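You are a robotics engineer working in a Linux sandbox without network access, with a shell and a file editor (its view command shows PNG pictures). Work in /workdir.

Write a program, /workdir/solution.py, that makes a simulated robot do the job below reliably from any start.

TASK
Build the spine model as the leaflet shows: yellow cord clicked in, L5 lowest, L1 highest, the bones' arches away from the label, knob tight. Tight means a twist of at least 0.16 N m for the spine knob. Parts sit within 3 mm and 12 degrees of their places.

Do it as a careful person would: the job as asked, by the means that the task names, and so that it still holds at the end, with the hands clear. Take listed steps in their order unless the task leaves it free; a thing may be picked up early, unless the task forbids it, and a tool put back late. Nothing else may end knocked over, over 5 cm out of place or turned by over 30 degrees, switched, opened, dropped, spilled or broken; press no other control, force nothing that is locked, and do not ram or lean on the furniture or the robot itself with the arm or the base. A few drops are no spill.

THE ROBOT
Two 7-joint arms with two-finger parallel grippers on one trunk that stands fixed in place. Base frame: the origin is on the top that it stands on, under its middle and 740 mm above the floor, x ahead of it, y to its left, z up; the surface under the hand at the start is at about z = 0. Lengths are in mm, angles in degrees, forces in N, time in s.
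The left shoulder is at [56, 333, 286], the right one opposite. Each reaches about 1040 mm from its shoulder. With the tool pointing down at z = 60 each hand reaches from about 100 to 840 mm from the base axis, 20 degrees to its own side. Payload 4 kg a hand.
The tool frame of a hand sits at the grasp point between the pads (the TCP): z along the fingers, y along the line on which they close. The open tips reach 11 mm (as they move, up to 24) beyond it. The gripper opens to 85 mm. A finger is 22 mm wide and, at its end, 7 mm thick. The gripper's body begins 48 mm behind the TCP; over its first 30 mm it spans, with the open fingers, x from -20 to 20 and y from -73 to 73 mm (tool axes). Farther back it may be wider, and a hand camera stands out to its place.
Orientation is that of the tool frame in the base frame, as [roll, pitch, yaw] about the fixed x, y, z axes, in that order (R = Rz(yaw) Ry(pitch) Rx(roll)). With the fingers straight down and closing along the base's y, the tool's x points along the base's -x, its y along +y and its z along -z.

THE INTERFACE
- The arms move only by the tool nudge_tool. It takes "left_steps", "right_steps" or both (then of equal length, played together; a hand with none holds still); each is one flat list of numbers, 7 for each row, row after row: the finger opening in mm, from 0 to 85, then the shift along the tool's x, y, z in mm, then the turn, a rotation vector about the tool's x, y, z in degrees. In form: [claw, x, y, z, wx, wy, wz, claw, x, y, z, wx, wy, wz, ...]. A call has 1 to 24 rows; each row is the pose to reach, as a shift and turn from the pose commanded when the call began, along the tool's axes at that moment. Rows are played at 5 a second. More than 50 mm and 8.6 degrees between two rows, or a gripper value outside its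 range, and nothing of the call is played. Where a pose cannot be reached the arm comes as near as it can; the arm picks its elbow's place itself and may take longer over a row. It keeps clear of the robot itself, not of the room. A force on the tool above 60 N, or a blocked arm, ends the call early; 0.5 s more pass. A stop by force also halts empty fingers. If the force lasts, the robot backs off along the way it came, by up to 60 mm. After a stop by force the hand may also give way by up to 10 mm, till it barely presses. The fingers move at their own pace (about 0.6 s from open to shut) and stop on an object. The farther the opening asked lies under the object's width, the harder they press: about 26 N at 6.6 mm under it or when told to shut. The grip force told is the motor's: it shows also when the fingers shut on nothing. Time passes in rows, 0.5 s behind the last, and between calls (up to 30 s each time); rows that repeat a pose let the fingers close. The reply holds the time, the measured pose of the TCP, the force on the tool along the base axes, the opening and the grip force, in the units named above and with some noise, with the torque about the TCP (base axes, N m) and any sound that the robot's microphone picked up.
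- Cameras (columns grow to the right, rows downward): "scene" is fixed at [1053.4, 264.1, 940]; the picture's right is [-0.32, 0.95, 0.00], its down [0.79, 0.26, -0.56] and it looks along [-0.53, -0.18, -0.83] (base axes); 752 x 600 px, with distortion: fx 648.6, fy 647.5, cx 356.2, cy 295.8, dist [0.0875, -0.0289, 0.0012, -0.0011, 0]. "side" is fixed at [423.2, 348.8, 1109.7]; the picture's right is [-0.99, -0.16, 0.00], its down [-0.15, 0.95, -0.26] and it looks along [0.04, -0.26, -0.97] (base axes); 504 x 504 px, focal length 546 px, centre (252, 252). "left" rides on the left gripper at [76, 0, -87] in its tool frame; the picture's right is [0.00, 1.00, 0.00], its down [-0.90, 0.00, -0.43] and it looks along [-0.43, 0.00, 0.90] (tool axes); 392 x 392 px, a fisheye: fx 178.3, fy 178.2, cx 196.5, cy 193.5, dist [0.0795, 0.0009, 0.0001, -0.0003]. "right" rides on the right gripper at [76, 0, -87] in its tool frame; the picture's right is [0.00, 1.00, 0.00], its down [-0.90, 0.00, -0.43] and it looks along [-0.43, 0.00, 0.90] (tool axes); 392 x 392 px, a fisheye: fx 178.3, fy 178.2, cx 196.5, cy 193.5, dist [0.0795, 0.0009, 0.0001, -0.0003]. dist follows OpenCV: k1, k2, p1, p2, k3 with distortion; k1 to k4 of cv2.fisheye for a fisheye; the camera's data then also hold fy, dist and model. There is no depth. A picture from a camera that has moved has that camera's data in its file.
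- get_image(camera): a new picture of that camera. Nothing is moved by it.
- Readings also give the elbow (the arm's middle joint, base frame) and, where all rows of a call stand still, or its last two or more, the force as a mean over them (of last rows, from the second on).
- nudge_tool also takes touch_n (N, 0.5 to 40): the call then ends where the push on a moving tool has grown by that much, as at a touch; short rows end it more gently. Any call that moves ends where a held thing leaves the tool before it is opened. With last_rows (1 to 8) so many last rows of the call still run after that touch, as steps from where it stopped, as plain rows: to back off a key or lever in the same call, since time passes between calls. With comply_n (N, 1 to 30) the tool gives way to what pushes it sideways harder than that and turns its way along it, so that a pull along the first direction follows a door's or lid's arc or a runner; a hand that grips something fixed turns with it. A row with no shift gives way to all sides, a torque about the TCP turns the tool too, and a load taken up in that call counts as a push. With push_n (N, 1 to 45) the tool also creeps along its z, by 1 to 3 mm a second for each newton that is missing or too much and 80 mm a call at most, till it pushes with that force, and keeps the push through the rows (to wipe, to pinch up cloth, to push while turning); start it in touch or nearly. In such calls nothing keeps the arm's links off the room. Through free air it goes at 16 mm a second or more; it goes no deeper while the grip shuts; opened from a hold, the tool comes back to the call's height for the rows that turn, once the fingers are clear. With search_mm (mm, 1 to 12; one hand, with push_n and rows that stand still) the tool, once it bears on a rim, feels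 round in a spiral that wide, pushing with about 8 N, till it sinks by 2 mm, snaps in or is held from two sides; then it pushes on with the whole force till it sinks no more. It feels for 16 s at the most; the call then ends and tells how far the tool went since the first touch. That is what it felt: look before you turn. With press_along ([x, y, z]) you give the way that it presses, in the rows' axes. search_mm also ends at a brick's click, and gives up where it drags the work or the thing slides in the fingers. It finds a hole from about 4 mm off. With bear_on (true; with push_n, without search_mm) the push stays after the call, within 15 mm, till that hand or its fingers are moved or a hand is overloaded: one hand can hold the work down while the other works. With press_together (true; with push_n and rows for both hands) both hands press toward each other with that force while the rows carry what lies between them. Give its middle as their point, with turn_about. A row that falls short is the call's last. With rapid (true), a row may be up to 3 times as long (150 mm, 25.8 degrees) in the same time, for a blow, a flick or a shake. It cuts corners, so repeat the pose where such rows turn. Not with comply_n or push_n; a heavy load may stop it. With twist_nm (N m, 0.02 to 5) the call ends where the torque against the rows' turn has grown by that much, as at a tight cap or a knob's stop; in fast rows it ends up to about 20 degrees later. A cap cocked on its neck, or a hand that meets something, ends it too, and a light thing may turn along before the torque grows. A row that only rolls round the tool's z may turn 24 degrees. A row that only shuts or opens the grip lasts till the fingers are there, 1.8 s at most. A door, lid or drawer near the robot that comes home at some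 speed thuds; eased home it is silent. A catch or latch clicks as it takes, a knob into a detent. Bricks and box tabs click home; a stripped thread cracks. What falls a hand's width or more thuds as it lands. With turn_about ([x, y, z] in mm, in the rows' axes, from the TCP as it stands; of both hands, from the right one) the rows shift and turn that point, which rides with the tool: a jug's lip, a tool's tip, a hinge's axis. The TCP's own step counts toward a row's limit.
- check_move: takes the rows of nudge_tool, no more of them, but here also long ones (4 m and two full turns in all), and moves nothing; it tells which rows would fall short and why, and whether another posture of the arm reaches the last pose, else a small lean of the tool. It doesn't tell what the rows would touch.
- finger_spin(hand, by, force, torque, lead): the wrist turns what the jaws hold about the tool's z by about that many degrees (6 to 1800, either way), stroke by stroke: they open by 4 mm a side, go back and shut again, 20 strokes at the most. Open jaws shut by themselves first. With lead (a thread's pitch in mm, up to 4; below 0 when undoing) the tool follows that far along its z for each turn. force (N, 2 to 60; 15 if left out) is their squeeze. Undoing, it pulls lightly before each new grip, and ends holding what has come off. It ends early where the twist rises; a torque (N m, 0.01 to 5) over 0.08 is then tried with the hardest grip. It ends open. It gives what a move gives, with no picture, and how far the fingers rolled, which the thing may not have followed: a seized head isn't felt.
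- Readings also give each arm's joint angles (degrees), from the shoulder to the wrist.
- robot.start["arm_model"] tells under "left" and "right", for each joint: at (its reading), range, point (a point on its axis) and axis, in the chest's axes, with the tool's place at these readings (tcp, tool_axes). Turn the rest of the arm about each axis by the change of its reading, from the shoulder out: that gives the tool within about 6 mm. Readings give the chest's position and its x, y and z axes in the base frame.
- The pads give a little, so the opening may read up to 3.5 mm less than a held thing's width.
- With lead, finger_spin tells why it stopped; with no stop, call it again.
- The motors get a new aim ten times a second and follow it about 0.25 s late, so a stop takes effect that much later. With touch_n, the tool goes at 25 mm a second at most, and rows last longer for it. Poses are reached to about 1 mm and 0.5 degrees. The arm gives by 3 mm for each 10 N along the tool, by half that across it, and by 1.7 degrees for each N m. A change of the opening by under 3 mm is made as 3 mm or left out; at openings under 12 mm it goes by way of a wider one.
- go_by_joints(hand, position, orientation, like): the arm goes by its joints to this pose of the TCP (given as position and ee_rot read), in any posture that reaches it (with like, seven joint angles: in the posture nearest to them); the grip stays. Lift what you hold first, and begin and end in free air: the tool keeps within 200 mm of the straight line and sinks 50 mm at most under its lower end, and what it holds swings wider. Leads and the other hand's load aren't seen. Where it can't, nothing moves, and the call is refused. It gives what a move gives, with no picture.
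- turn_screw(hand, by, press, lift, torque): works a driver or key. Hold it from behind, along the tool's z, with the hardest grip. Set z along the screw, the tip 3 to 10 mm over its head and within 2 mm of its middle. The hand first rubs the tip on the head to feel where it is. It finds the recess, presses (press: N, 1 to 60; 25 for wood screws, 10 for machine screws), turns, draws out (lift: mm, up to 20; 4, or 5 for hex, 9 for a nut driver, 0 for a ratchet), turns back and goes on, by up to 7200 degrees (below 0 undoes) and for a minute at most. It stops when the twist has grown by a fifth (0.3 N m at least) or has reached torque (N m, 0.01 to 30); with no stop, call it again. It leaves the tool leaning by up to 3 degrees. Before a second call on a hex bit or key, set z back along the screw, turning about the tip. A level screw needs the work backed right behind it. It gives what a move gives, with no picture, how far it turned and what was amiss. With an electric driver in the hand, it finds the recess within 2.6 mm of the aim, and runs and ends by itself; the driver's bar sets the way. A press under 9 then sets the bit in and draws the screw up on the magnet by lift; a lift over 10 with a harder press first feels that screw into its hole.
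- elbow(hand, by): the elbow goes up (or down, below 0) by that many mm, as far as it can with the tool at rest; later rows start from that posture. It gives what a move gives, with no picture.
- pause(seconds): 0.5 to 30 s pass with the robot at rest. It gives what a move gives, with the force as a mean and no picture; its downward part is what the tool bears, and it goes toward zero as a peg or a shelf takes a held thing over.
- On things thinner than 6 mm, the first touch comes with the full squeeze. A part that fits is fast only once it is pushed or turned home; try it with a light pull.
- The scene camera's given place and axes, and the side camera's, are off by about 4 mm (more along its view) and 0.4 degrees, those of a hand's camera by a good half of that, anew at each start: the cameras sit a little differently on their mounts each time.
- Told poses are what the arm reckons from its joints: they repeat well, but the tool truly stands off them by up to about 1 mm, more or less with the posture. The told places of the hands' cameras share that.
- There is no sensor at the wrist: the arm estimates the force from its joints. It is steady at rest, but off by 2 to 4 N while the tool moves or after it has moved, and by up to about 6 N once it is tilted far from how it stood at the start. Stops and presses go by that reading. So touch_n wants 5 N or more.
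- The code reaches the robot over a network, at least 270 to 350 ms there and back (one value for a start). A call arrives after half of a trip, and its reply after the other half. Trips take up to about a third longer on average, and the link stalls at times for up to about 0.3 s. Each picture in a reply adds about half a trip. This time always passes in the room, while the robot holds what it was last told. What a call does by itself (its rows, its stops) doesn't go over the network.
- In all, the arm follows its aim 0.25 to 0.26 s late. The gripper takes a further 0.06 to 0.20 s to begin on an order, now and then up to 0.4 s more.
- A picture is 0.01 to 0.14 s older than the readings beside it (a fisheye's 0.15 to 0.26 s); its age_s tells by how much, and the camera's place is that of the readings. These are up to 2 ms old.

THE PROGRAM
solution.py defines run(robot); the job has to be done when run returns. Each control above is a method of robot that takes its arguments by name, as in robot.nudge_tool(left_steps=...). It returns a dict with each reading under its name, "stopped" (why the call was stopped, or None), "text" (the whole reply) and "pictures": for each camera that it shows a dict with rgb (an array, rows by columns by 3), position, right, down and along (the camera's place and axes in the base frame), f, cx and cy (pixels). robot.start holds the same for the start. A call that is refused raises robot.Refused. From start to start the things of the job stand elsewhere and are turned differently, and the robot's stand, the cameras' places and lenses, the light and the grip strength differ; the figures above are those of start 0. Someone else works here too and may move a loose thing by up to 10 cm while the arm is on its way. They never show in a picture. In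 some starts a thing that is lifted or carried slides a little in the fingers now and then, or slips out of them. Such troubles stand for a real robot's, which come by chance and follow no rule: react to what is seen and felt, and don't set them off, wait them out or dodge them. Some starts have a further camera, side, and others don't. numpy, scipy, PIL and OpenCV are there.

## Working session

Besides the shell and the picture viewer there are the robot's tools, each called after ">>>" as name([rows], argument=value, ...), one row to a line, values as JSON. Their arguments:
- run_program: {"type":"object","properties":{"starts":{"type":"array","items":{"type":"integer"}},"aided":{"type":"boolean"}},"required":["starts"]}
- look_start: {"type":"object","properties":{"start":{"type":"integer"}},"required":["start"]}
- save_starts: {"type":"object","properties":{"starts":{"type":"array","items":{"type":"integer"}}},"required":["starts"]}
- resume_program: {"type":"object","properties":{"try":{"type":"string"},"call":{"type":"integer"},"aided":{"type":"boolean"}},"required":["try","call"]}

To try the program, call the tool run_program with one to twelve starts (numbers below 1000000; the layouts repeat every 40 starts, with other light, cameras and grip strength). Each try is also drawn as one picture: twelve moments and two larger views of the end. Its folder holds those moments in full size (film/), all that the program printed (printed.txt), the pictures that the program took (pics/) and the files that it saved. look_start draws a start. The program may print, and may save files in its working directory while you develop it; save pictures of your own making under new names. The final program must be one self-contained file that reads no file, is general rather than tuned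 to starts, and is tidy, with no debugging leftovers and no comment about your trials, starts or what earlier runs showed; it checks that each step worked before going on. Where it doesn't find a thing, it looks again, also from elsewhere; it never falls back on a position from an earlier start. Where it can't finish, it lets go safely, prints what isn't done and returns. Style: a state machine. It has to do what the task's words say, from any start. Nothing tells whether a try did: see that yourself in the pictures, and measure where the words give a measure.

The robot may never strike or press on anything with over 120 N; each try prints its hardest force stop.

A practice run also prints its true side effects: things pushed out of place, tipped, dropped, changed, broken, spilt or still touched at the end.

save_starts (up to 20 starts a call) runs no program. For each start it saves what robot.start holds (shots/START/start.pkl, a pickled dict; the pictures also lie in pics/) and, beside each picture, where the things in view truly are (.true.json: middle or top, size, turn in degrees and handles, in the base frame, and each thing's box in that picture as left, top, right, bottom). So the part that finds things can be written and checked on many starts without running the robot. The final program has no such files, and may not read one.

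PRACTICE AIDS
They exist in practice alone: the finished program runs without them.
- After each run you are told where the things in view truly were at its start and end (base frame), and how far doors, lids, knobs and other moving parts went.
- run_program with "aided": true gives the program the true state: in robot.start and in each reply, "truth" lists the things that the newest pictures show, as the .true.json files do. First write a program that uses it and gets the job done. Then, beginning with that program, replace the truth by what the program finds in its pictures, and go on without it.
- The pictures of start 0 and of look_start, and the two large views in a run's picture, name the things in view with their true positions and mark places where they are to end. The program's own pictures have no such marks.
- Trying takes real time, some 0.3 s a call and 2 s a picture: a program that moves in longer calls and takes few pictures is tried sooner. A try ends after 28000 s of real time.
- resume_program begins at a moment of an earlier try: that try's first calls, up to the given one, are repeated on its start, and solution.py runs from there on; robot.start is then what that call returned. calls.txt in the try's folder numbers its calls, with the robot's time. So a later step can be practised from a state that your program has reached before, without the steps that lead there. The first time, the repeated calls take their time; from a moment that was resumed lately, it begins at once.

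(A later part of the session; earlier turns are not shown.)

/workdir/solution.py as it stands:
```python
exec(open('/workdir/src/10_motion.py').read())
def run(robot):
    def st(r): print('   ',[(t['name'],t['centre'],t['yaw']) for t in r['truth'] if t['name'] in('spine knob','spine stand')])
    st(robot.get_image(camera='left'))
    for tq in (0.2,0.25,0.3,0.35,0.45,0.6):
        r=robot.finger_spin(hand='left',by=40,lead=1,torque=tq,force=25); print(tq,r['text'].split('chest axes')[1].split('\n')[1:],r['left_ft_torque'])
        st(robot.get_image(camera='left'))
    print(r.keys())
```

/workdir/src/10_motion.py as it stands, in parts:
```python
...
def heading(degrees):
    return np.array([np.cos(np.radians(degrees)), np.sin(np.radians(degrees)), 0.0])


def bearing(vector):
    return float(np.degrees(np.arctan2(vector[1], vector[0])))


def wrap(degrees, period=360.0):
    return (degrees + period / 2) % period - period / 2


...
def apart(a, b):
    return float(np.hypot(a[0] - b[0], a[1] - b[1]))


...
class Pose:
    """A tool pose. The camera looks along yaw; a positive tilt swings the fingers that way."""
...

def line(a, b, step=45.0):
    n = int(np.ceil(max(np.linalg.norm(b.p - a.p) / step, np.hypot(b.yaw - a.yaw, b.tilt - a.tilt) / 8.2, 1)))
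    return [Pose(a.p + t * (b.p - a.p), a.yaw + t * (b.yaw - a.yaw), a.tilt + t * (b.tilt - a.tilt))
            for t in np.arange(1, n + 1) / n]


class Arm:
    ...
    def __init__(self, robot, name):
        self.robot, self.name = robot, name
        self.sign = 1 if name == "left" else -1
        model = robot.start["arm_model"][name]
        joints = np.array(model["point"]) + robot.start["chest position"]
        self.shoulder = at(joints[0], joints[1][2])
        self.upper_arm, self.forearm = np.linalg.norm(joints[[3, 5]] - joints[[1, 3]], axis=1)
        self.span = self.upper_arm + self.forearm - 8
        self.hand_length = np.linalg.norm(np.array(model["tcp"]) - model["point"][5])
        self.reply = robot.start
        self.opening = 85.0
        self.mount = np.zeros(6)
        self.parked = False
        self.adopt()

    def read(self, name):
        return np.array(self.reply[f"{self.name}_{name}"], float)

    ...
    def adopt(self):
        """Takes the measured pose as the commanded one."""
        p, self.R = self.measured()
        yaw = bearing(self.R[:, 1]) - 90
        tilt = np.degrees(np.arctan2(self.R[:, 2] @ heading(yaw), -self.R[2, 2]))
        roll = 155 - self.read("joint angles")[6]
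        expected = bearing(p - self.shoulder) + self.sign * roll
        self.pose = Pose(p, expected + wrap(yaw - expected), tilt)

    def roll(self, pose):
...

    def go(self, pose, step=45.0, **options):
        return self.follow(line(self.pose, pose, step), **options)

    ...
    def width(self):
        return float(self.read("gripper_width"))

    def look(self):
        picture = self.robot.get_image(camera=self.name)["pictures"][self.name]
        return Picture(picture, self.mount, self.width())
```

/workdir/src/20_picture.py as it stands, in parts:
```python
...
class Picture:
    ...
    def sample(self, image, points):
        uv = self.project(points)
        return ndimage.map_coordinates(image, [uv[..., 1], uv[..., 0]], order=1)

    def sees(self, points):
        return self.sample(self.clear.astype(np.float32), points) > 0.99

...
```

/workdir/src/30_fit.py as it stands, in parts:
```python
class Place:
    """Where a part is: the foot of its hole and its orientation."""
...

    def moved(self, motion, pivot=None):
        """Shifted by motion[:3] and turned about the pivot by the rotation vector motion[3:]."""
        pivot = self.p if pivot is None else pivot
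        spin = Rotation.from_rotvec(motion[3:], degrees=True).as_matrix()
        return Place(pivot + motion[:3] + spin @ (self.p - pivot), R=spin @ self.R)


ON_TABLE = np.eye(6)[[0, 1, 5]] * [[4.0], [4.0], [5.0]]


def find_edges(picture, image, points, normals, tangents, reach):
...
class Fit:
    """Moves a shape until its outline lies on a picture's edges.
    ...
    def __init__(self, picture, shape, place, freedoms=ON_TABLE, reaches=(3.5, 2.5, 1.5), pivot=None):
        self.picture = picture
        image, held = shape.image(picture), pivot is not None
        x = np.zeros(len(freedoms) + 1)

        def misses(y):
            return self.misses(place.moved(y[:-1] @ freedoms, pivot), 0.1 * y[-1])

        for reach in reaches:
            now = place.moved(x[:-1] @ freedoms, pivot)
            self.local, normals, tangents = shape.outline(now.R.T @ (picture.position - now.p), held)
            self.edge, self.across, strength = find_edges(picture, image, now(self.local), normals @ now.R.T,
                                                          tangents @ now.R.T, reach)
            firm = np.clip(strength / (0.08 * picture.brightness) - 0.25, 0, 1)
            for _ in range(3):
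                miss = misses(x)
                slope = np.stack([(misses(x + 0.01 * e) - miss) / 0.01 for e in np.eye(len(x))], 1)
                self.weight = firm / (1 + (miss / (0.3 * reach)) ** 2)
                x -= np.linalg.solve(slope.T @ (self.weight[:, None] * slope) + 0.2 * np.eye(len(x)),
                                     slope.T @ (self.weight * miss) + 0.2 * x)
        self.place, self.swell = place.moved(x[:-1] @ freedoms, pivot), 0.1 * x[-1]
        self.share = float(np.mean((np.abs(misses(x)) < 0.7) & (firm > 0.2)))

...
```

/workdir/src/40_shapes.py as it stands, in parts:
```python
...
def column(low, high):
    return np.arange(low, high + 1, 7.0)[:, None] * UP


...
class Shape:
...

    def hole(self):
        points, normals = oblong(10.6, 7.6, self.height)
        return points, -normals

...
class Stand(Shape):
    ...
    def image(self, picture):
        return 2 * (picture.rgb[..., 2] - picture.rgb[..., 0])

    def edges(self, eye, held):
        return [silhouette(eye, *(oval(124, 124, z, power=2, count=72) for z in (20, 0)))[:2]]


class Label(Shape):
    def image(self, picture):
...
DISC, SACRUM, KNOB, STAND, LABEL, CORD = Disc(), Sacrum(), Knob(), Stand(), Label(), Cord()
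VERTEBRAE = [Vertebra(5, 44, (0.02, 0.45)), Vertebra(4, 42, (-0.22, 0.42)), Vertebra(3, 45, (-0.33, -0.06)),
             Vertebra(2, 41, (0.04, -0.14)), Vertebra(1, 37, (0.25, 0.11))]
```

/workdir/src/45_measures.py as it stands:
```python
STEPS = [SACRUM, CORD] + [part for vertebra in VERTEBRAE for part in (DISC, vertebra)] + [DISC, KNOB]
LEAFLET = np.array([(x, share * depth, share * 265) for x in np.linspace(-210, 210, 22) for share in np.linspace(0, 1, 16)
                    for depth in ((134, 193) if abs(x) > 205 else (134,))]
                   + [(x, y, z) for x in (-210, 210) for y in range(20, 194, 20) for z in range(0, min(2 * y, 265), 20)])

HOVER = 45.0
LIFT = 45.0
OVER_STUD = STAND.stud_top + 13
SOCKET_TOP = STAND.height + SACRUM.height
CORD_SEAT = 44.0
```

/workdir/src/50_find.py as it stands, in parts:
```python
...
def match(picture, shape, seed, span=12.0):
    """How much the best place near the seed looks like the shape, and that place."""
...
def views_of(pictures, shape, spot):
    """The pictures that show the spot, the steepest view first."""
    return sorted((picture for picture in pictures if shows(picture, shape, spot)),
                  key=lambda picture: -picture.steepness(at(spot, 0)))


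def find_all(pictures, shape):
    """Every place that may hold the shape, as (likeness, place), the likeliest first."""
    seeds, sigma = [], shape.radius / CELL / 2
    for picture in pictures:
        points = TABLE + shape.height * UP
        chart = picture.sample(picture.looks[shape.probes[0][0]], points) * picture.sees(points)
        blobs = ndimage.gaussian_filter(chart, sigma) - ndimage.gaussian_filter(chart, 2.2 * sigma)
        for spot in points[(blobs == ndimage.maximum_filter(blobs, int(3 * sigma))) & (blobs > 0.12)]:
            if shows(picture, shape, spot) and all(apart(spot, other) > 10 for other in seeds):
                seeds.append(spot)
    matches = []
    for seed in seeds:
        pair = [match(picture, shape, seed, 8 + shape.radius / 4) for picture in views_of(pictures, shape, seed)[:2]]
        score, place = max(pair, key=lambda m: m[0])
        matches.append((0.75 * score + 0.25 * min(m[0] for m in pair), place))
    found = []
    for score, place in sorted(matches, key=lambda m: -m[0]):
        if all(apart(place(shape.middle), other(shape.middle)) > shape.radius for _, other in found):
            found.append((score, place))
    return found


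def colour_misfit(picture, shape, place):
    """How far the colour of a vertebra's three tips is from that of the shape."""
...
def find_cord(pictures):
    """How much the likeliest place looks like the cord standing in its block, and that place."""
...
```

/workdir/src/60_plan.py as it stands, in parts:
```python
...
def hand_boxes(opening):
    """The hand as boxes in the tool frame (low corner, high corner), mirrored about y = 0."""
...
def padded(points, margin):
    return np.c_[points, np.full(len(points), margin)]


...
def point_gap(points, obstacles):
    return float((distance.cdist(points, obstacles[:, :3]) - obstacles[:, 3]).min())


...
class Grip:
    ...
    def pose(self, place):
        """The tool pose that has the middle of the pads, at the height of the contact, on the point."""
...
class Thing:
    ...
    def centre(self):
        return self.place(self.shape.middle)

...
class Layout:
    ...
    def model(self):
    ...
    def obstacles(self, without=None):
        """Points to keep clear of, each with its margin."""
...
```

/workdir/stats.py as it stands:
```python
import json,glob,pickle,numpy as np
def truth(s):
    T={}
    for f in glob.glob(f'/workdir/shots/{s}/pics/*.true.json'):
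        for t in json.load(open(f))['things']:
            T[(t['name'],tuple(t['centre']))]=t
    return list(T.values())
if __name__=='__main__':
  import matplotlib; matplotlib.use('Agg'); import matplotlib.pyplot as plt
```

```bash
cd /workdir; cat src/60_plan.py; cat /tmp/sim.py; cat dev.py
```

```text
def finger_reach(opening):
    """How far the fingertips stand beyond the TCP."""
    return np.sqrt(57 ** 2 - (opening / 2 - 5.5) ** 2) - 32.6


def hand_boxes(opening):
    """The hand as boxes in the tool frame (low corner, high corner), mirrored about y = 0."""
    half, tip = opening / 2, finger_reach(opening)
    return np.array([[(-11, half, tip - 37), (11, half + 8.5, tip)],
                     [(-19, -1, -48), (19, min(half + 32, 75), tip - 33)],
                     [(-20, -1, -80), (20, 73, -48)],
                     [(-38, -1, -100), (38, 66, -78)],
                     [(-47, -1, -360), (47, 47, -100)],
                     [(38, -1, -135), (102, 20, -75)],
                     [(0, -1, -175), (82, 47, -125)]])


def padded(points, margin):
    return np.c_[points, np.full(len(points), margin)]


def hand_gap(pose, opening, obstacles):
    """The least room between the hand and the obstacles or the table; below 0 they are too near."""
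    boxes = hand_boxes(opening)
    lowest = pose.p[2] + (boxes[1:] * pose.R[2]).min(1).sum(1).min() - 8
    local = (obstacles[:, :3] - pose.p) @ pose.R
    local[:, 1] = np.abs(local[:, 1])
    outside = np.maximum(np.maximum(boxes[:, None, 0] - local, local - boxes[:, None, 1]), 0)
    return min(lowest + 10 * (lowest > 0), float((np.linalg.norm(outside, axis=2) - obstacles[:, 3]).min()))


def point_gap(points, obstacles):
    return float((distance.cdist(points, obstacles[:, :3]) - obstacles[:, 3]).min())


def path_gap(arm, path, opening, obstacles, load=None):
    """The least room along a path for the hand, the arm and a load given in the tool frame."""
    gap, tall = np.inf, obstacles[obstacles[:, 2] > 100]
    for a, b in zip(path, path[1:]):
        for pose in line(a, b, 16.0):
            gap = min(gap, hand_gap(pose, opening, obstacles), point_gap(arm.links(pose), tall) - 46)
            if load is not None:
                gap = min(gap, point_gap(pose.p + load @ pose.R.T, obstacles) - 5)
            if gap < 0:
                return gap
    return gap


class Grip:
    """A way to hold a part: where the pads meet it, the hand's turn and tilt, and the fingertips' height."""

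    def __init__(self, point, yaw, width, floor, opening, tilt=0.0, skew=0.0, slack=2.0, effort=0.0):
        self.point, self.yaw, self.tilt, self.skew = np.array(point, float), yaw + skew, tilt, skew
        self.width, self.floor, self.opening, self.slack = width, floor, opening, slack
        self.effort = effort + abs(tilt) / 20 + (skew / 15) ** 2 + max(tilt, 0) / 25

    def pose(self, place):
        """The tool pose that has the middle of the pads, at the height of the contact, on the point."""
        yaw, angle = place.yaw + self.yaw, np.radians(abs(self.tilt))
        depth, slope = self.point[2] - self.floor, max(np.tan(angle), 1e-6)
        middle = (min(depth / slope, 22 / np.cos(angle) - depth * slope) - depth * slope) / 2
        tip = place(at(self.point, self.floor + 11 * np.sin(angle)))
        tip = tip + np.sign(self.tilt) * (11 * np.cos(angle) - middle) * heading(yaw)
        return Pose(tip, yaw, self.tilt).back(finger_reach(self.width))

    def holds(self, width):
        return abs(width - self.width) < self.slack


def working_grips(shape):
    """Grips from above that let the part be put in its place."""
    if shape is DISC:
        return [Grip((0, 0, 5), yaw, 48.8, 1.2, 60) for yaw in (90, 270)]
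    if shape is SACRUM:
        return [Grip((0, 11, 28), yaw, 55.2, 13, 72) for yaw in (0, 180)]
    if shape is KNOB:
        return [Grip((0, 0, 8), yaw, 29.2, 2, 44) for yaw in range(0, 360, 20)]
    if shape is CORD:
        return [Grip((0, 0, 167), yaw, 8.0, 153, 32, slack=3) for yaw in range(0, 360, 20)]
    return [Grip((0, 0, 14), yaw, shape.width - 0.1, 5, shape.width + 14, slack=1.4, effort=effort)
            for yaw, effort in ((90, 0.0), (270, 0.6))]


def fetching_grips(shape):
    """Any grips that will do to carry the part to a better spot."""
    if shape is DISC:
        handles = [((0, 0, 5), 90, 45, 1.2, 60, 8), ((0, 0, 5), 0, 37, 1.2, 50, 8)]
    elif shape is SACRUM:
        handles = [((0, 11, 28), 0, 62, 12, 82, 10)]
    elif shape is KNOB:
        handles = [((0, 0, 8), yaw, 29, 2, 44, 3) for yaw in (0, 60, 120)]
    elif shape is CORD:
        handles = []
    else:
        handles = [((0, -1, 14), 90, shape.width - 2, 4, shape.width + 12, 5), ((0, 64, 13), 90, 10, 3, 30, 7),
                   ((43, 32, 19.5), 10, 9, 3, 24, 6.5), ((-43, 32, 19.5), -10, 9, 3, 24, 6.5)]
    return [Grip(point, yaw + flip, width, floor, opening, tilt, skew, slack)
            for point, yaw, width, floor, opening, slack in handles for flip in (0, 180)
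            for tilt in (0, -15, -25, -35, -42, -49, -56, -63, 15, 30, 45) for skew in range(-32, 33, 8)]


class Thing:
    def __init__(self, shape, place):
        self.shape, self.place = shape, place

    def centre(self):
        return self.place(self.shape.middle)

    def solid(self, margin):
        return padded(self.place(self.shape.solid), margin)


class Layout:
    """What is known of the things on the table and on the stand."""

    def __init__(self):
        self.loose, self.built = [], []
        self.stand = self.leaflet = self.block = self.bare = None

    def seat(self):
        """The height at which the next part comes to rest on the rod."""
        return STAND.height + sum(shape.height for shape in self.built if shape is not CORD)

    def on_stand(self, z, local=(0, 0, 0), turned=0.0):
        return Place(at(self.stand(local), z), self.stand.yaw + turned)

    def model(self):
        parts, z = [padded(self.stand(STAND.solid), 3), padded(self.stand(column(28, 242)), 14)], STAND.height
        for shape in self.built:
            if shape is CORD:
                parts.append(Thing(CORD, self.on_stand(CORD_SEAT, SACRUM.socket)).solid(14))
            else:
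                parts.append(Thing(shape, self.on_stand(z)).solid(8))
                z += shape.height
        return np.concatenate(parts)

    def obstacles(self, without=None):
        """Points to keep clear of, each with its margin."""
        parts = [self.model(), padded(column(0, 600)[::3], 28)]
        parts += [padded(column(0, 300)[::3] + [60, y, 0], 48) for y in (-330, 330)]
        parts += [thing.solid(14 if thing.shape is CORD else 2.5) for thing in self.loose if thing is not without]
        if self.block is not None:
            parts.append(padded(self.block(CORD.block), 4))
        if self.leaflet is not None:
            parts.append(padded(self.leaflet(LEAFLET), 17))
        return np.concatenate(parts)

    def free_spots(self, thing):
        """Bare spots of the table with room around them for the hand, whichever way the thing lies."""
        obstacles = self.obstacles(thing)
        spots = TABLE[self.bare][::7]
        room = distance.cdist(spots[:, :2], obstacles[:, :2]) - obstacles[:, 3]
        needed = np.where(obstacles[:, 2] > 60, 125, thing.shape.radius + 28)
        return spots[(room > needed).all(1) & (spots[:, 0] > 200)]


class Plan:
    """How one part is picked up, and where the hand then takes it."""

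    def __init__(self, arm, thing, grip, effort):
        self.arm, self.thing, self.grip, self.effort = arm, thing, grip, effort
        self.grasp = arm.wound(grip.pose(thing.place))
        self.goal = None
        self.fetch = False

    def way_in(self, start):
        hover = self.grasp.back(HOVER)
        return [start] + self.arm.route(start, hover) + line(hover, self.grasp)

    def way_out(self):
        lifted = self.grasp.moved(LIFT * UP)
        return [lifted] + self.arm.route(lifted, self.goal)


def plans_for(layout, arms, thing, grips):
    """The plans that leave the hand room at the part, the easiest first."""
    others = layout.obstacles(thing)
    near = others[np.linalg.norm(others[:, :2] - thing.place.p[:2], axis=1) < 420]
    near, tall = np.r_[near, thing.solid(0.8)], others[others[:, 2] > 100]
    plans = []
    for arm in arms:
        for grip in grips:
            plan = Plan(arm, thing, grip, grip.effort + 0.7 * arm.parked)
            if not (arm.reaches(plan.grasp) and arm.reaches(plan.grasp.back(HOVER))):
                continue
            if min(hand_gap(plan.grasp, grip.opening, near), point_gap(arm.links(plan.grasp), tall) - 46) > 0:
                room = min(hand_gap(plan.grasp, grip.opening, others), point_gap(arm.links(plan.grasp), tall) - 60)
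                plan.effort += max(0, 1 - room / 12) + max(0, abs(arm.roll(plan.grasp) - 150) - 150) / 15
                plan.effort += max(0, 1 - (arm.span - arm.stretch(plan.grasp)) / 20)
                plans.append(plan)
    return sorted(plans, key=lambda plan: plan.effort)


def goals_on_stand(layout, plan):
    """The hand's poses that hold the part just above its way onto the stand."""
    shape, grip = plan.thing.shape, plan.grip
    if shape is CORD:
        places = [layout.on_stand(SOCKET_TOP + 14, SACRUM.socket, 270 + skew - grip.yaw) for skew in (0, -16, 16)]
    elif shape is KNOB:
        facing = bearing(layout.stand.p - plan.arm.shoulder) - layout.stand.yaw - grip.yaw
        places = [layout.on_stand(OVER_STUD, turned=facing + plan.arm.sign * roll) for roll in (180, 120, 240)]
    else:
        places = [layout.on_stand(OVER_STUD, turned=turned) for turned in np.arange(0, 360, shape.period)]
        places.sort(key=lambda place: abs(wrap(place.yaw + grip.yaw - layout.stand.yaw - 90)))
    return [pose for pose in (plan.arm.wound(grip.pose(place)) for place in places)
            if plan.arm.reaches(pose) and abs(plan.arm.roll(pose) - 150) < 174]


def goals_on_table(layout, arms, plan):
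    """The hand's poses that set a fetched part down where an arm that works at the stand can pick it up."""
    arm, thing = plan.arm, plan.thing
    workers = [a for a in arms if a.reaches(Pose(at(layout.stand.p, OVER_STUD + 35), 0))]
    spots = [spot for spot in layout.free_spots(thing) if any(300 < apart(spot, a.shoulder) < 670 for a in workers)]
    obstacles = layout.obstacles(thing)
    for spot in sorted(spots, key=lambda spot: apart(spot, thing.centre()))[:400:4]:
        swing = bearing(spot - arm.shoulder) - bearing(thing.centre() - arm.shoulder)
        for yaw in thing.place.yaw + swing + np.array([0, 30, -30]):
            pose = arm.wound(plan.grip.pose(Place(spot - turn("z", yaw) @ thing.shape.middle, yaw)))
            if arm.reaches(pose) and apart(arm.wrist(pose), arm.shoulder) > 290 and abs(arm.roll(pose) - 150) < 165:
                way = [pose.moved(LIFT * UP), pose, pose.back(HOVER)]
                if path_gap(arm, way, plan.grip.opening, obstacles) > 4:
                    yield pose
                    break
from dev import *
from stats import truth
import time
class Rb: pass
for s in range(40):
    rb=Rb(); rb.start=pickle.load(open(f'shots/{s}/start.pkl','rb'))
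    arms=[Arm(rb,'left'),Arm(rb,'right')]; arms[1].parked=True
    L=tlayout(truth(s)); out=[]; t0=time.time()
    for sh in STEPS:
        for attempt in range(3):
            things=sorted([t for t in L.loose if t.shape is sh],key=lambda t:apart(t.centre(),L.stand.p))
            if not things: out.append('missing'+sh.name); break
            th=things[0]; ob=L.obstacles(th)
            def ok(p):
                w=p.way_in(Pose([400,100*p.arm.sign,305],p.grasp.yaw)); return path_gap(p.arm,w,p.grip.opening,ob)>0
            P=next((p for p in plans_for(L,arms,th,working_grips(sh)) if goals_on_stand(L,p) and ok(p)),None)
            if P:
                L.loose.remove(th); L.built.append(sh); break
            for p in plans_for(L,arms,th,fetching_grips(sh)):
                g=next(goals_on_table(L,arms,p),None) if ok(p) else None
                if g:
                    pt=p.grip.point; h='B' if abs(pt[1])<20 else 'S' if pt[1]>60 else 'T'
                    out.append(f"{sh.name}:{p.arm.name[0]}{h}{p.grip.tilt}/{p.grip.skew}")
                    Rr=g.R@p.grasp.R.T; th.place=Place(g.p+Rr@(th.place.p-p.grasp.p),R=Rr@th.place.R); break
            else:
                out.append(f'FAIL {sh.name} {np.round(th.centre())}'); L.loose.remove(th); L.built.append(sh); break
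    print(s,' '.join(out),round(time.time()-t0))
import glob,pickle,sys
import lib0
from lib0 import show,data,ortho
for f in sorted(glob.glob('/workdir/src/*.py')):
    exec(compile(open(f).read(),f,'exec'))
X,Y=np.eye(3)[:2]
def cpic(run,d):
    return Picture(d['pic'],pickle.load(open(glob.glob(f'/workdir/runs/{run}/mount_{d["arm"]}.pkl')[0],'rb')))
def cortho(P,pl,z,x0,x1,y0,y1,res,grid=10):
    a=np.arange(x0,x1,res); b=np.arange(y1,y0,-res)
    L=np.stack(np.broadcast_arrays(a[None,:],b[:,None],z),-1)
    uv=P.project(pl(L)).astype(np.float32)
    im=cv2.remap(np.ascontiguousarray(P.data['rgb']),uv[...,0],uv[...,1],cv2.INTER_CUBIC)
    if grid:
        for g in np.arange(np.ceil(x0/grid)*grid,x1,grid):
            for h in np.arange(np.ceil(y0/grid)*grid,y1,grid):
                cv2.circle(im,(int(round((g-x0)/res)),int(round((y1-h)/res))),1 if (g or h) else 3,(255,0,0),-1)
    return im
LEVEL={(88,86):5,(84,86):4,(90,85):3,(82,85):2,(74,84):1}
def level(t): return LEVEL[tuple(int(v) for v in t['size'][:2])]
def tplace(t):
    n=t['name']; pl=Place(at(t['centre'],0),t['yaw'])
    if n=='vertebra': return Place(pl([0,-(t['size'][1]-31-level(t))/2,0]),t['yaw'])
    if n=='sacrum': return Place(pl([0,-11,0]),t['yaw'])
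    return pl
def shots():
    from stats import truth
    import os
    for s in sorted(int(x) for x in os.listdir('/workdir/shots')):
        st=pickle.load(open(f'/workdir/shots/{s}/start.pkl','rb'))
        yield s,[Picture(st['pictures'][c],np.zeros(6)) for c in('left','right')],truth(s)
KIND={'spinal disc':DISC,'sacrum':SACRUM,'spine knob':KNOB,'yellow nerve cord':CORD}
def tshape(t): return VERTEBRAE[5-level(t)] if t['name']=='vertebra' else KIND.get(t['name'])
def tlayout(T):
    L=Layout()
    for t in T:
        sh=tshape(t)
        if sh is CORD: L.block=Place(at(t['centre'],6)); L.loose.append(Thing(CORD,L.block))
        elif sh: L.loose.append(Thing(sh,tplace(t)))
        elif t['name']=='spine stand': L.stand=tplace(t)
        elif t['name']=='leaflet': L.leaflet=Place(tplace(t)([0,-96.5,0]),t['yaw'])
    if L.leaflet is None: L.leaflet=Place([680,-185,0],180)
    L.bare=(np.abs(TABLE[...,1])<310)&(TABLE[...,0]<1000)
    return L
```

```bash
cd /workdir; cat stats.py lib0.py | head -60; python - <<'E'
from dev import *
from stats import truth
import collections
R=collections.defaultdict(list)
for s in range(40):
    for t in truth(s): R[t['name']].append(list(t['centre'])+[t['yaw']])
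for k,v in R.items():
    v=np.array(v); print(k,len(v),v.min(0).round(),v.max(0).round())
E
```

```text
import json,glob,pickle,numpy as np
def truth(s):
    T={}
    for f in glob.glob(f'/workdir/shots/{s}/pics/*.true.json'):
        for t in json.load(open(f))['things']:
            T[(t['name'],tuple(t['centre']))]=t
    return list(T.values())
if __name__=='__main__':
  import matplotlib; matplotlib.use('Agg'); import matplotlib.pyplot as plt
import numpy as np, pickle, os
from scipy.spatial.transform import Rotation as Rot
def Rz(a): return Rot.from_euler('z',a,degrees=True).as_matrix()
def Ry(a): return Rot.from_euler('y',a,degrees=True).as_matrix()
def Rx(a): return Rot.from_euler('x',a,degrees=True).as_matrix()
DOWN=np.diag([-1.,1,-1])
def ori(yaw,tilt=0):
    # yaw 0: camera on the -x side; tilt>0 : fingers point toward +x(yaw), camera goes low
    return Rz(yaw)@Ry(-tilt)@DOWN
class B:
    def __init__(s,robot):
        s.r=robot; s.last=robot.start; s.n=0
        s.w={h:min(85,robot.start[h+'_gripper_width']) for h in('left','right')}
    def pose(s,h):
        return np.array(s.last[h+'_position']),Rot.from_euler('xyz',s.last[h+'_ee_rot'],degrees=True).as_matrix()
    def go(s,h,p,R=None,w=None,step=40,astep=7.5,**kw):
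        for it in range(6):
            p0,R0=s.pose(h)
            if R is None: R=R0
            if w is not None: s.w[h]=w
            d=R0.T@(np.array(p,float)-p0); rv=Rot.from_matrix(R0.T@R).as_rotvec(degrees=True)
            n=int(max(1,np.ceil(np.linalg.norm(d)/step),np.ceil(np.linalg.norm(rv)/astep)))
            m=min(n,22)
            rows=[]
            for i in list(range(1,m+1))+[m]:
                rows+=[float(s.w[h])]+list(map(float,d*i/n))+list(map(float,rv*i/n))
            s.last=s.r.nudge_tool(**{h+'_steps':rows},**kw)
            if m==n or s.last['stopped']: break
        return s.last
    def pic(s,c,name=None):
        r=s.r.get_image(camera=c); s.n+=1
        pickle.dump(r,open(f'p_{name or s.n}.pkl','wb')); return r
import cv2
def project(c,P):
    P=np.asarray(P,float); d=P-c['position']
    x,y,z=d@c['right'],d@c['down'],d@c['along']
    k=c.get('dist'); fy=c.get('fy',c['f'])
    if c.get('model')=='fisheye':
        r=np.hypot(x,y)+1e-9; t=np.arctan2(r,z); t2=t*t
        s=t*(1+t2*(k[0]+t2*(k[1]+t2*(k[2]+t2*k[3]))))/r
        u,v=x*s,y*s
    else:
        u,v=x/z,y/z
        if k is not None:
            r2=u*u+v*v; s=1+r2*(k[0]+r2*(k[1]+r2*k[4]))
            u,v=u*s+2*k[2]*u*v+k[3]*(r2+2*u*u), v*s+k[2]*(r2+2*v*v)+2*k[3]*u*v
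    return np.stack([c['f']*u+c['cx'],fy*v+c['cy']],-1)
def ortho(c,o,ex,ey,hw,hh,res,grid=10):
    a=np.arange(-hw,hw,res); b=np.arange(-hh,hh,res)
    P=np.array(o,float)+a[None,:,None]*np.array(ex,float)-b[:,None,None]*np.array(ey,float)
    uv=project(c,P).astype(np.float32)
spine stand 40 [ 239.  -75.  121. -179.] [596. 213. 121. 180.]
sacrum 40 [  80. -240.   18. -172.] [515. 264.  18. 177.]
spinal disc 240 [  40. -244.    5. -179.] [661. 318.   5. 179.]
vertebra 200 [ 284. -134.   15. -180.] [994. 283.  15. 180.]
yellow nerve cord 40 [ 122. -192.   96. -125.] [305.  51.  96. -59.]
spine knob 40 [ 104. -205.    8. -168.] [421. 312.   8. 177.]
leaflet 25 [ 613. -304.  133. -180.] [ 755. -242.  133.  180.]
cord block 14 [ 145. -172.   16. -177.] [298.  43.  16. 176.]
lead chart 1 [ 540. -559.   89.    0.] [ 540. -559.   89.    0.]
```

View /workdir/start0/pics/000_scene.png

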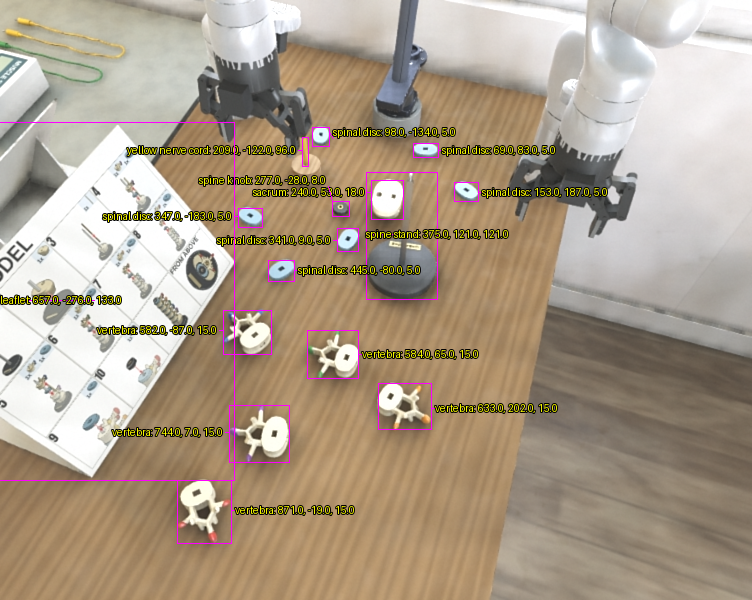

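```bash
cd /workdir; python - <<'E'
s=open('src/60_plan.py').read()
s=s.replace('''def hand_gap(pose, opening, obstacles):''','''ROBOT_BODY = np.concatenate([padded(column(0, 600)[::3], 28)]
                            + [padded(column(0, 300)[::3] + [60, y, 0], 48) for y in (-330, 330)])


def hand_gap(pose, opening, obstacles):''')
s=s.replace('''    boxes = hand_boxes(opening)
''','''    boxes, obstacles = hand_boxes(opening), np.r_[obstacles, ROBOT_BODY]
''')
s=s.replace('''        parts = [self.model(), padded(column(0, 600)[::3], 28)]
        parts += [padded(column(0, 300)[::3] + [60, y, 0], 48) for y in (-330, 330)]
''','''        parts = [self.model()]
''')
s=s.replace("point_gap(pose.p + load @ pose.R.T, obstacles) - 5","point_gap(pose.p + load @ pose.R.T, np.r_[obstacles, ROBOT_BODY]) - 5")
s=s.replace('''        obstacles = self.obstacles(thing)
        spots = TABLE''','''        obstacles = np.r_[self.obstacles(thing), ROBOT_BODY]
        spots = TABLE''')
open('src/60_plan.py','w').write(s)
E
sed -i 's/for s in range(40):/import sys,os\nfor s in eval(os.environ.get("S","range(40)")):/' /tmp/sim.py
S="[0,1,2]" timeout 500 python - < /tmp/sim.py
```

```text
0 L5:lB-15/0 L1:lT-35/0 5
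1 L1:rB-25/0 disc:rB0/0 4
2 L5:lS0/0 L4:lT-15/0 L1:lT-49/0 8
```

```bash
cd /workdir; (S="range(3,21)" timeout 550 python - < /tmp/sim.py > /tmp/s1.txt &  S="range(21,40)" timeout 550 python - < /tmp/sim.py > /tmp/s2.txt; wait); cat /tmp/s1.txt /tmp/s2.txt
```

```text
3 disc:lB0/-8 disc:lB-25/0 L1:lT-15/0 9
4 L4:lT0/0 L1:lT-25/0 7
5 L4:rT0/0 L1:rT-25/0 7
6 L1:rB-25/0 4
7 L4:lS-15/0 L3:lS0/0 L1:lT-25/0 10
8 L3:lT-15/0 4
9 L5:lB-15/0 L4:lB-15/0 disc:lB0/8 disc:lB0/0 L1:lT-35/-8 disc:lB0/0 16
10 disc:lB0/0 L1:lB-25/0 7
11 L5:lT-25/0 L1:lT-25/0 5
12 disc:lB0/0 4
13 L4:rT0/0 FAIL disc [ 508. -162.    0.] L1:lT-25/-8 6
14 disc:lB15/-8 L1:lT-15/0 7
15 L5:lS0/0 L4:rT0/0 L1:lB-25/0 8
16 sacrum:lB-35/-8 L1:rT-25/0 5
17 L4:rS0/0 L1:lT0/0 7
18 L5:lB-15/0 L4:lT-15/0 L1:lS-42/0 5
19 L2:lT0/0 L1:lT-35/8 7
20 L1:lT-25/0 disc:lB0/8 5
21 disc:lB0/0 L1:rB-35/0 5
22 L1:lT-49/8 3
23 L5:lT0/0 L1:lT-35/0 5
24 L5:lT0/0 L4:lT-15/0 L1:lS-35/0 8
25 L5:lT0/0 L4:lS-25/0 L1:rB-49/0 7
26 L5:lS-25/0 L4:lT0/0 disc:rB0/0 L1:rT-42/0 11
27 L5:lT0/0 L4:lT-25/0 L1:lT-42/-8 7
28 sacrum:lB-15/8 L1:lT-25/0 4
29 L5:lT0/0 L3:rT0/0 L2:lS0/0 L1:rT-25/0 12
30 L4:lT-15/0 L1:lB-15/0 6
31 L4:lB-25/0 L1:lT-25/0 4
32 L4:rT-15/0 3
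33 L1:lB-25/0 3
34 L1:lT0/0 4
35 L1:lT-15/0 4
36 L4:lT0/0 L1:lT-25/0 6
37 L1:lB-25/0 4
38 L4:rT-15/0 L1:rT-35/0 4
39 L4:lT-25/8 disc:lB0/-8 L2:lT0/0 L1:lB-15/0 11
```

```bash
cd /workdir; ls runs/009_start0 | head -50; grep -n -i -B2 -A6 "snap" runs/009_start0/printed.txt | cut -c1-260 | head -50; sed -n 1,60p runs/009_start0/calls.txt | cut -c1-200 | sed -n 18,40p
```

```text
calls.txt
film
film.png
p_cord_after.pkl
p_cord_h.pkl
p_cord_h2.pkl
p_d0_after.pkl
p_d0_h.pkl
p_d0_pre.pkl
p_d1_after.pkl
p_d1_h.pkl
p_d1_pre.pkl
p_d2_after.pkl
p_d2_h.pkl
p_d2_pre.pkl
p_sac_after.pkl
p_sac_h.pkl
p_sac_pre.pkl
p_v0_after.pkl
p_v0_h.pkl
p_v0_pre.pkl
p_v1_after.pkl
p_v1_h.pkl
p_v1_pre.pkl
p_v2_h.pkl
p_v2_pre.pkl
p_v2_stuck.pkl
pics
printed.txt
solution.py
8-cord touch 50.7 [403.3, 124.4, 225.0] e [0. 0. 0.] [0. 0. 0.] F [1.5, 0.0, 0.0] w 8.6 25.6 ["stopped in row 10 (left hand): the force on the tool changed by as much as was asked; the commanded pose now lies on the row's line, as far along as the tool got"] 
9-   truth yellow nerve cord [403.0, 124.0, 135.0] 11.0 0 [45.0, 224.0]
10:cord push 55.2 [404.2, 124.4, 220.4] e [ 0.9  0.  10.4] [-0.02 -0.61  0.1 ] F [0.6, 1.6, 21.6] w 8.6 25.7 ['heard: snap'] 
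11-   truth yellow nerve cord [404.0, 124.0, 134.0] 12.0 1 [44.0, 223.0]
12- 58.2 [404.1, 124.3, 220.5] e [ 0.8 -0.1 10.5] [ 0.17 -0.48  0.1 ] F [0.9, -1.2, -0.2] w 40.3 0.0 [] 
13-   truth yellow nerve cord [403.0, 125.0, 134.0] 12.0 0 [44.0, 223.0]
14-shut d0 71.7 [445.0, -79.8, 21.5] e [0.  0.2 2.5] [-0.22  0.02  0.3 ] F [2.8, -1.3, 2.3] w 49.0 26.1 [] 
15-   truth spinal disc [374.0, 121.0, 283.0] 98.0 0 [278.0, 287.0]
16-on 83.1 [374.0, 122.1, 196.9] e [-1.   1.1 -0.1] [-0.11  0.08  0.2 ] F [1.4, -0.5, -0.6] w 49.0 25.6 [] 
18 35.4 s nudge_tool
19 37.4 s nudge_tool
20 39.7 s nudge_tool
21 41.3 s nudge_tool
22 44.9 s nudge_tool
23 45.2 s get_image
24 45.8 s get_image
25 47.4 s nudge_tool
26 47.7 s get_image
27 50.7 s nudge_tool
28 51.0 s get_image
29 55.2 s nudge_tool
30 55.6 s get_image
31 58.2 s nudge_tool
32 59.9 s nudge_tool
33 60.2 s get_image
34 60.7 s get_image
35 65.3 s nudge_tool
36 67.5 s nudge_tool
37 67.9 s get_image
38 69.7 s nudge_tool
39 71.7 s nudge_tool
40 74.2 s nudge_tool
```

```bash
cd /workdir; grep -n -i "cord" runs/009_start0/solution.py | cut -c1-220; grep -n -i -A12 "def .*knob\|finger_spin" solution.py | cut -c1-200 | head -50; cut -c1-330 runs/014_start0/printed.txt | tail -12
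```

```text
21:    to(c+Z*300,90); a.go(c+Z*185,w=40,step=20); a.go(w=0,hold=3); a.go(c+Z*230,step=8); a.go(c+Z*330); to(q+Z*330,SY+270); a.pic('cord_h'); tr(robot,'yellow nerve cord',q)
22:    a.go(q+Z*245); a.pic('cord_h2'); a.go(q+Z*200,step=3,touch_n=8); a.say('cord touch'); tr(robot,'yellow nerve cord',q)
23:    a.go(a.p-Z*15,step=1,touch_n=25); a.say('cord push'); tr(robot,'yellow nerve cord',q)
24:    a.go(w=40,hold=3); a.say(); a.go(q+Z*300); tr(robot,'yellow nerve cord',q); a.pic('cord_after')
3:    def st(r): print('   ',[(t['name'],t['centre'],t['yaw']) for t in r['truth'] if t['name'] in('spine knob','spine stand')])
4-    st(robot.get_image(camera='left'))
5-    for tq in (0.2,0.25,0.3,0.35,0.45,0.6):
6:        r=robot.finger_spin(hand='left',by=40,lead=1,torque=tq,force=25); print(tq,r['text'].split('chest axes')[1].split('\n')[1:],r['left_ft_torque'])
7-        st(robot.get_image(camera='left'))
8-    print(r.keys())
right_ft_torque: [0.02, 0.04, 0.09]
right_gripper_width: 85.3
right_grip_force: 0.1
right_joint angles: [-42.1, 23.3, 32.7, 70.2, -12.4, 90.1, 40.8]
right_elbow: [180.9, -447.9, 671.0]
chest position: [0.0, -0.1, 285.7]
chest axes: [[1.0, 0.0, 0.0], [0.0, 1.0, 0.0], [0.0, 0.0, 1.0]]
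fingers rolled: 502.0
strokes: 5
stopped: the twist at the wrist rose to the torque asked for
spun [('spine stand', [374.0, 121.0, 121.0], -82.0, 0), ('spine knob', [374.0, 121.0, 238.0], -162.0, 0)]
end [('spine stand', [374.0, 121.0, 121.0], -82.0, 0), ('spine knob', [374.0, 121.0, 238.0], -162.0, 0)]
```

```bash
cd /workdir; python - <<'E'
s=open('src/10_motion.py').read()
s=s.replace('''def line(a, b, step=45.0):''','''def pose_like(p, R, yaw):
    """The pose nearest to the axes R, with its yaw on the turn nearest to the given one."""
    yaw += wrap(bearing(R[:, 1]) - 90 - yaw)
    return Pose(p, yaw, np.degrees(np.arctan2(R[:, 2] @ heading(yaw), -R[2, 2])))


def line(a, b, step=45.0):''')
s=s.replace('''        yaw = bearing(self.R[:, 1]) - 90
        tilt = np.degrees(np.arctan2(self.R[:, 2] @ heading(yaw), -self.R[2, 2]))
        roll = 155 - self.read("joint angles")[6]
        expected = bearing(p - self.shoulder) + self.sign * roll
        self.pose = Pose(p, expected + wrap(yaw - expected), tilt)
''','''        roll = 155 - self.read("joint angles")[6]
        self.pose = pose_like(p, self.R, bearing(p - self.shoulder) + self.sign * roll)
''')
s=s.replace('''        self.parked = False
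        self.adopt()

    def read''','''        self.parked = self.calibrated = False
        self.adopt()

    def read''')
s=s.replace('''    def go(self, pose''','''    def spin(self, degrees, **options):
        self.reply = self.robot.finger_spin(hand=self.name, by=degrees, **options)
        self.opening = min(self.width(), 85.0)
        self.adopt()
        return self.reply

    def go(self, pose''')
s=s.replace('''    def look(self):
''','''    def look(self):
        """A picture from the hand's camera."""
''')
open('src/10_motion.py','w').write(s)

s=open('src/30_fit.py').read()
s=s.replace('''            firm = np.clip(strength / (0.08 * picture.brightness) - 0.25, 0, 1)
''','''            shown = np.ones(len(strength)) if held else shape.shown(picture, now(self.local), normals @ now.R.T)
            firm = shown * np.clip(strength / (0.08 * picture.brightness) - 0.25, 0, 1)
''')
s=s.replace('''    def moved(self, motion, pivot=None):''','''    def within(self, p, R):
        """This place in the frame (p, R)."""
        return Place((self.p - p) @ R, R=R.T @ self.R)

    def carried(self, p, R):
        """This place, given in the frame (p, R), in the base frame."""
        return Place(p + R @ self.p, R=R @ self.R)

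    def moved(self, motion, pivot=None):''')
s=s.replace('''ON_TABLE = np.eye(6)[[0, 1, 5]] * [[4.0], [4.0], [5.0]]
''','''ON_TABLE = np.eye(6)[[0, 1, 5]] * [[4.0], [4.0], [5.0]]
IN_FINGERS = np.diag([3.0, 0.8, 1.5, 0.7, 3.0, 3.0])
''')
open('src/30_fit.py','w').write(s)

s=open('src/40_shapes.py').read()
s=s.replace('''    def hole(self):''','''    def shown(self, picture, points, normals):
        return picture.sees(points)

    def hole(self):''')
s=s.replace('''        return 2 * (picture.rgb[..., 2] - picture.rgb[..., 0])
''','''        return 2 * (picture.rgb[..., 2] - picture.rgb[..., 0])

    def shown(self, picture, points, normals):
        inside = picture.sample(picture.looks["dark"], points - 9 * normals)
        outside = picture.sample(picture.looks["wood"], points + 9 * normals)
        return picture.sees(points) & (inside > 0.4) & (outside > 0.4)
''')
open('src/40_shapes.py','w').write(s)

s=open('src/50_find.py').read()
s=s.replace('''def find_all(pictures, shape):''','''def measure(picture, thing, span=9.0):
    """The fit of a thing's outline near its known place, or None where it is not there."""
    shape = thing.shape
    if shape is STAND:
        fit = Fit(picture, STAND, thing.place, ON_TABLE[:2], (5, 3, 1.5))
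    elif shape is CORD:
        fit = Fit(picture, CORD, thing.place, ON_TABLE[:2], (6, 3, 1.5))
    else:
        score, place = match(picture, shape, thing.centre(), span)
        if score < 0.35:
            return None
        fit = Fit(picture, shape, place)
    return fit if fit.share > 0.3 else None


def find_all(pictures, shape):''')
s+='''

def find_parts(pictures, wanted, stand):
    """The wanted parts on the table, as far as the pictures show them."""
    kinds = [shape if shape not in VERTEBRAE else VERTEBRAE[2] for shape in wanted if shape is not CORD]
    candidates = [(score + 0.15 * (kind is SACRUM), Thing(kind, place)) for kind in set(kinds)
                  for score, place in find_all(pictures, kind) if score > 0.42]
    things = []
    for _, thing in sorted(candidates, key=lambda candidate: -candidate[0]):
        free = all(apart(thing.centre(), other.centre()) > 0.7 * max(thing.shape.radius, other.shape.radius) + 8
                   for other in things)
        if thing.shape in kinds and free and apart(thing.centre(), stand.p) > STAND.radius:
            kinds.remove(thing.shape)
            things.append(thing)
    bones, levels = [thing for thing in things if thing.shape in VERTEBRAE], [s for s in wanted if s in VERTEBRAE]
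    misfits = [[np.mean([colour_misfit(picture, shape, bone.place)
                         for picture in views_of(pictures, shape, bone.centre())[:2]] or 0) for shape in levels]
               for bone in bones]
    for bone, level in zip(*linear_sum_assignment(np.reshape(misfits, (len(bones), len(levels))))):
        bones[bone].shape = levels[level]
    if CORD in wanted:
        score, place = find_cord(pictures)
        things += [Thing(CORD, place)] * (score > 0.55)
    return things
'''
open('src/50_find.py','w').write(s)

s=open('src/60_plan.py').read()
i=s.index('class Thing:'); j=s.index('class Layout:')
thing=s[i:j]; s=s[:i]+s[j:]
open('src/60_plan.py','w').write(s)
s=open('src/45_measures.py').read()
s+='\n\n'+thing.rstrip()+'\n'
open('src/45_measures.py','w').write(s)
E
cat > build.py <<'E'
import glob,sys,re
s=''.join(open(f).read() for f in sorted(glob.glob('/workdir/src/*.py')))
if 'final' in sys.argv:
    s=''.join(l for l in s.splitlines(True) if not l.rstrip().endswith('# DEV'))
else:
    s+=open('/workdir/devhooks.py').read()
open('/workdir/solution.py','w').write(s); compile(s,'solution.py','exec'); print(len(s.splitlines()),'lines')
E
```

```text
(no output)
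```

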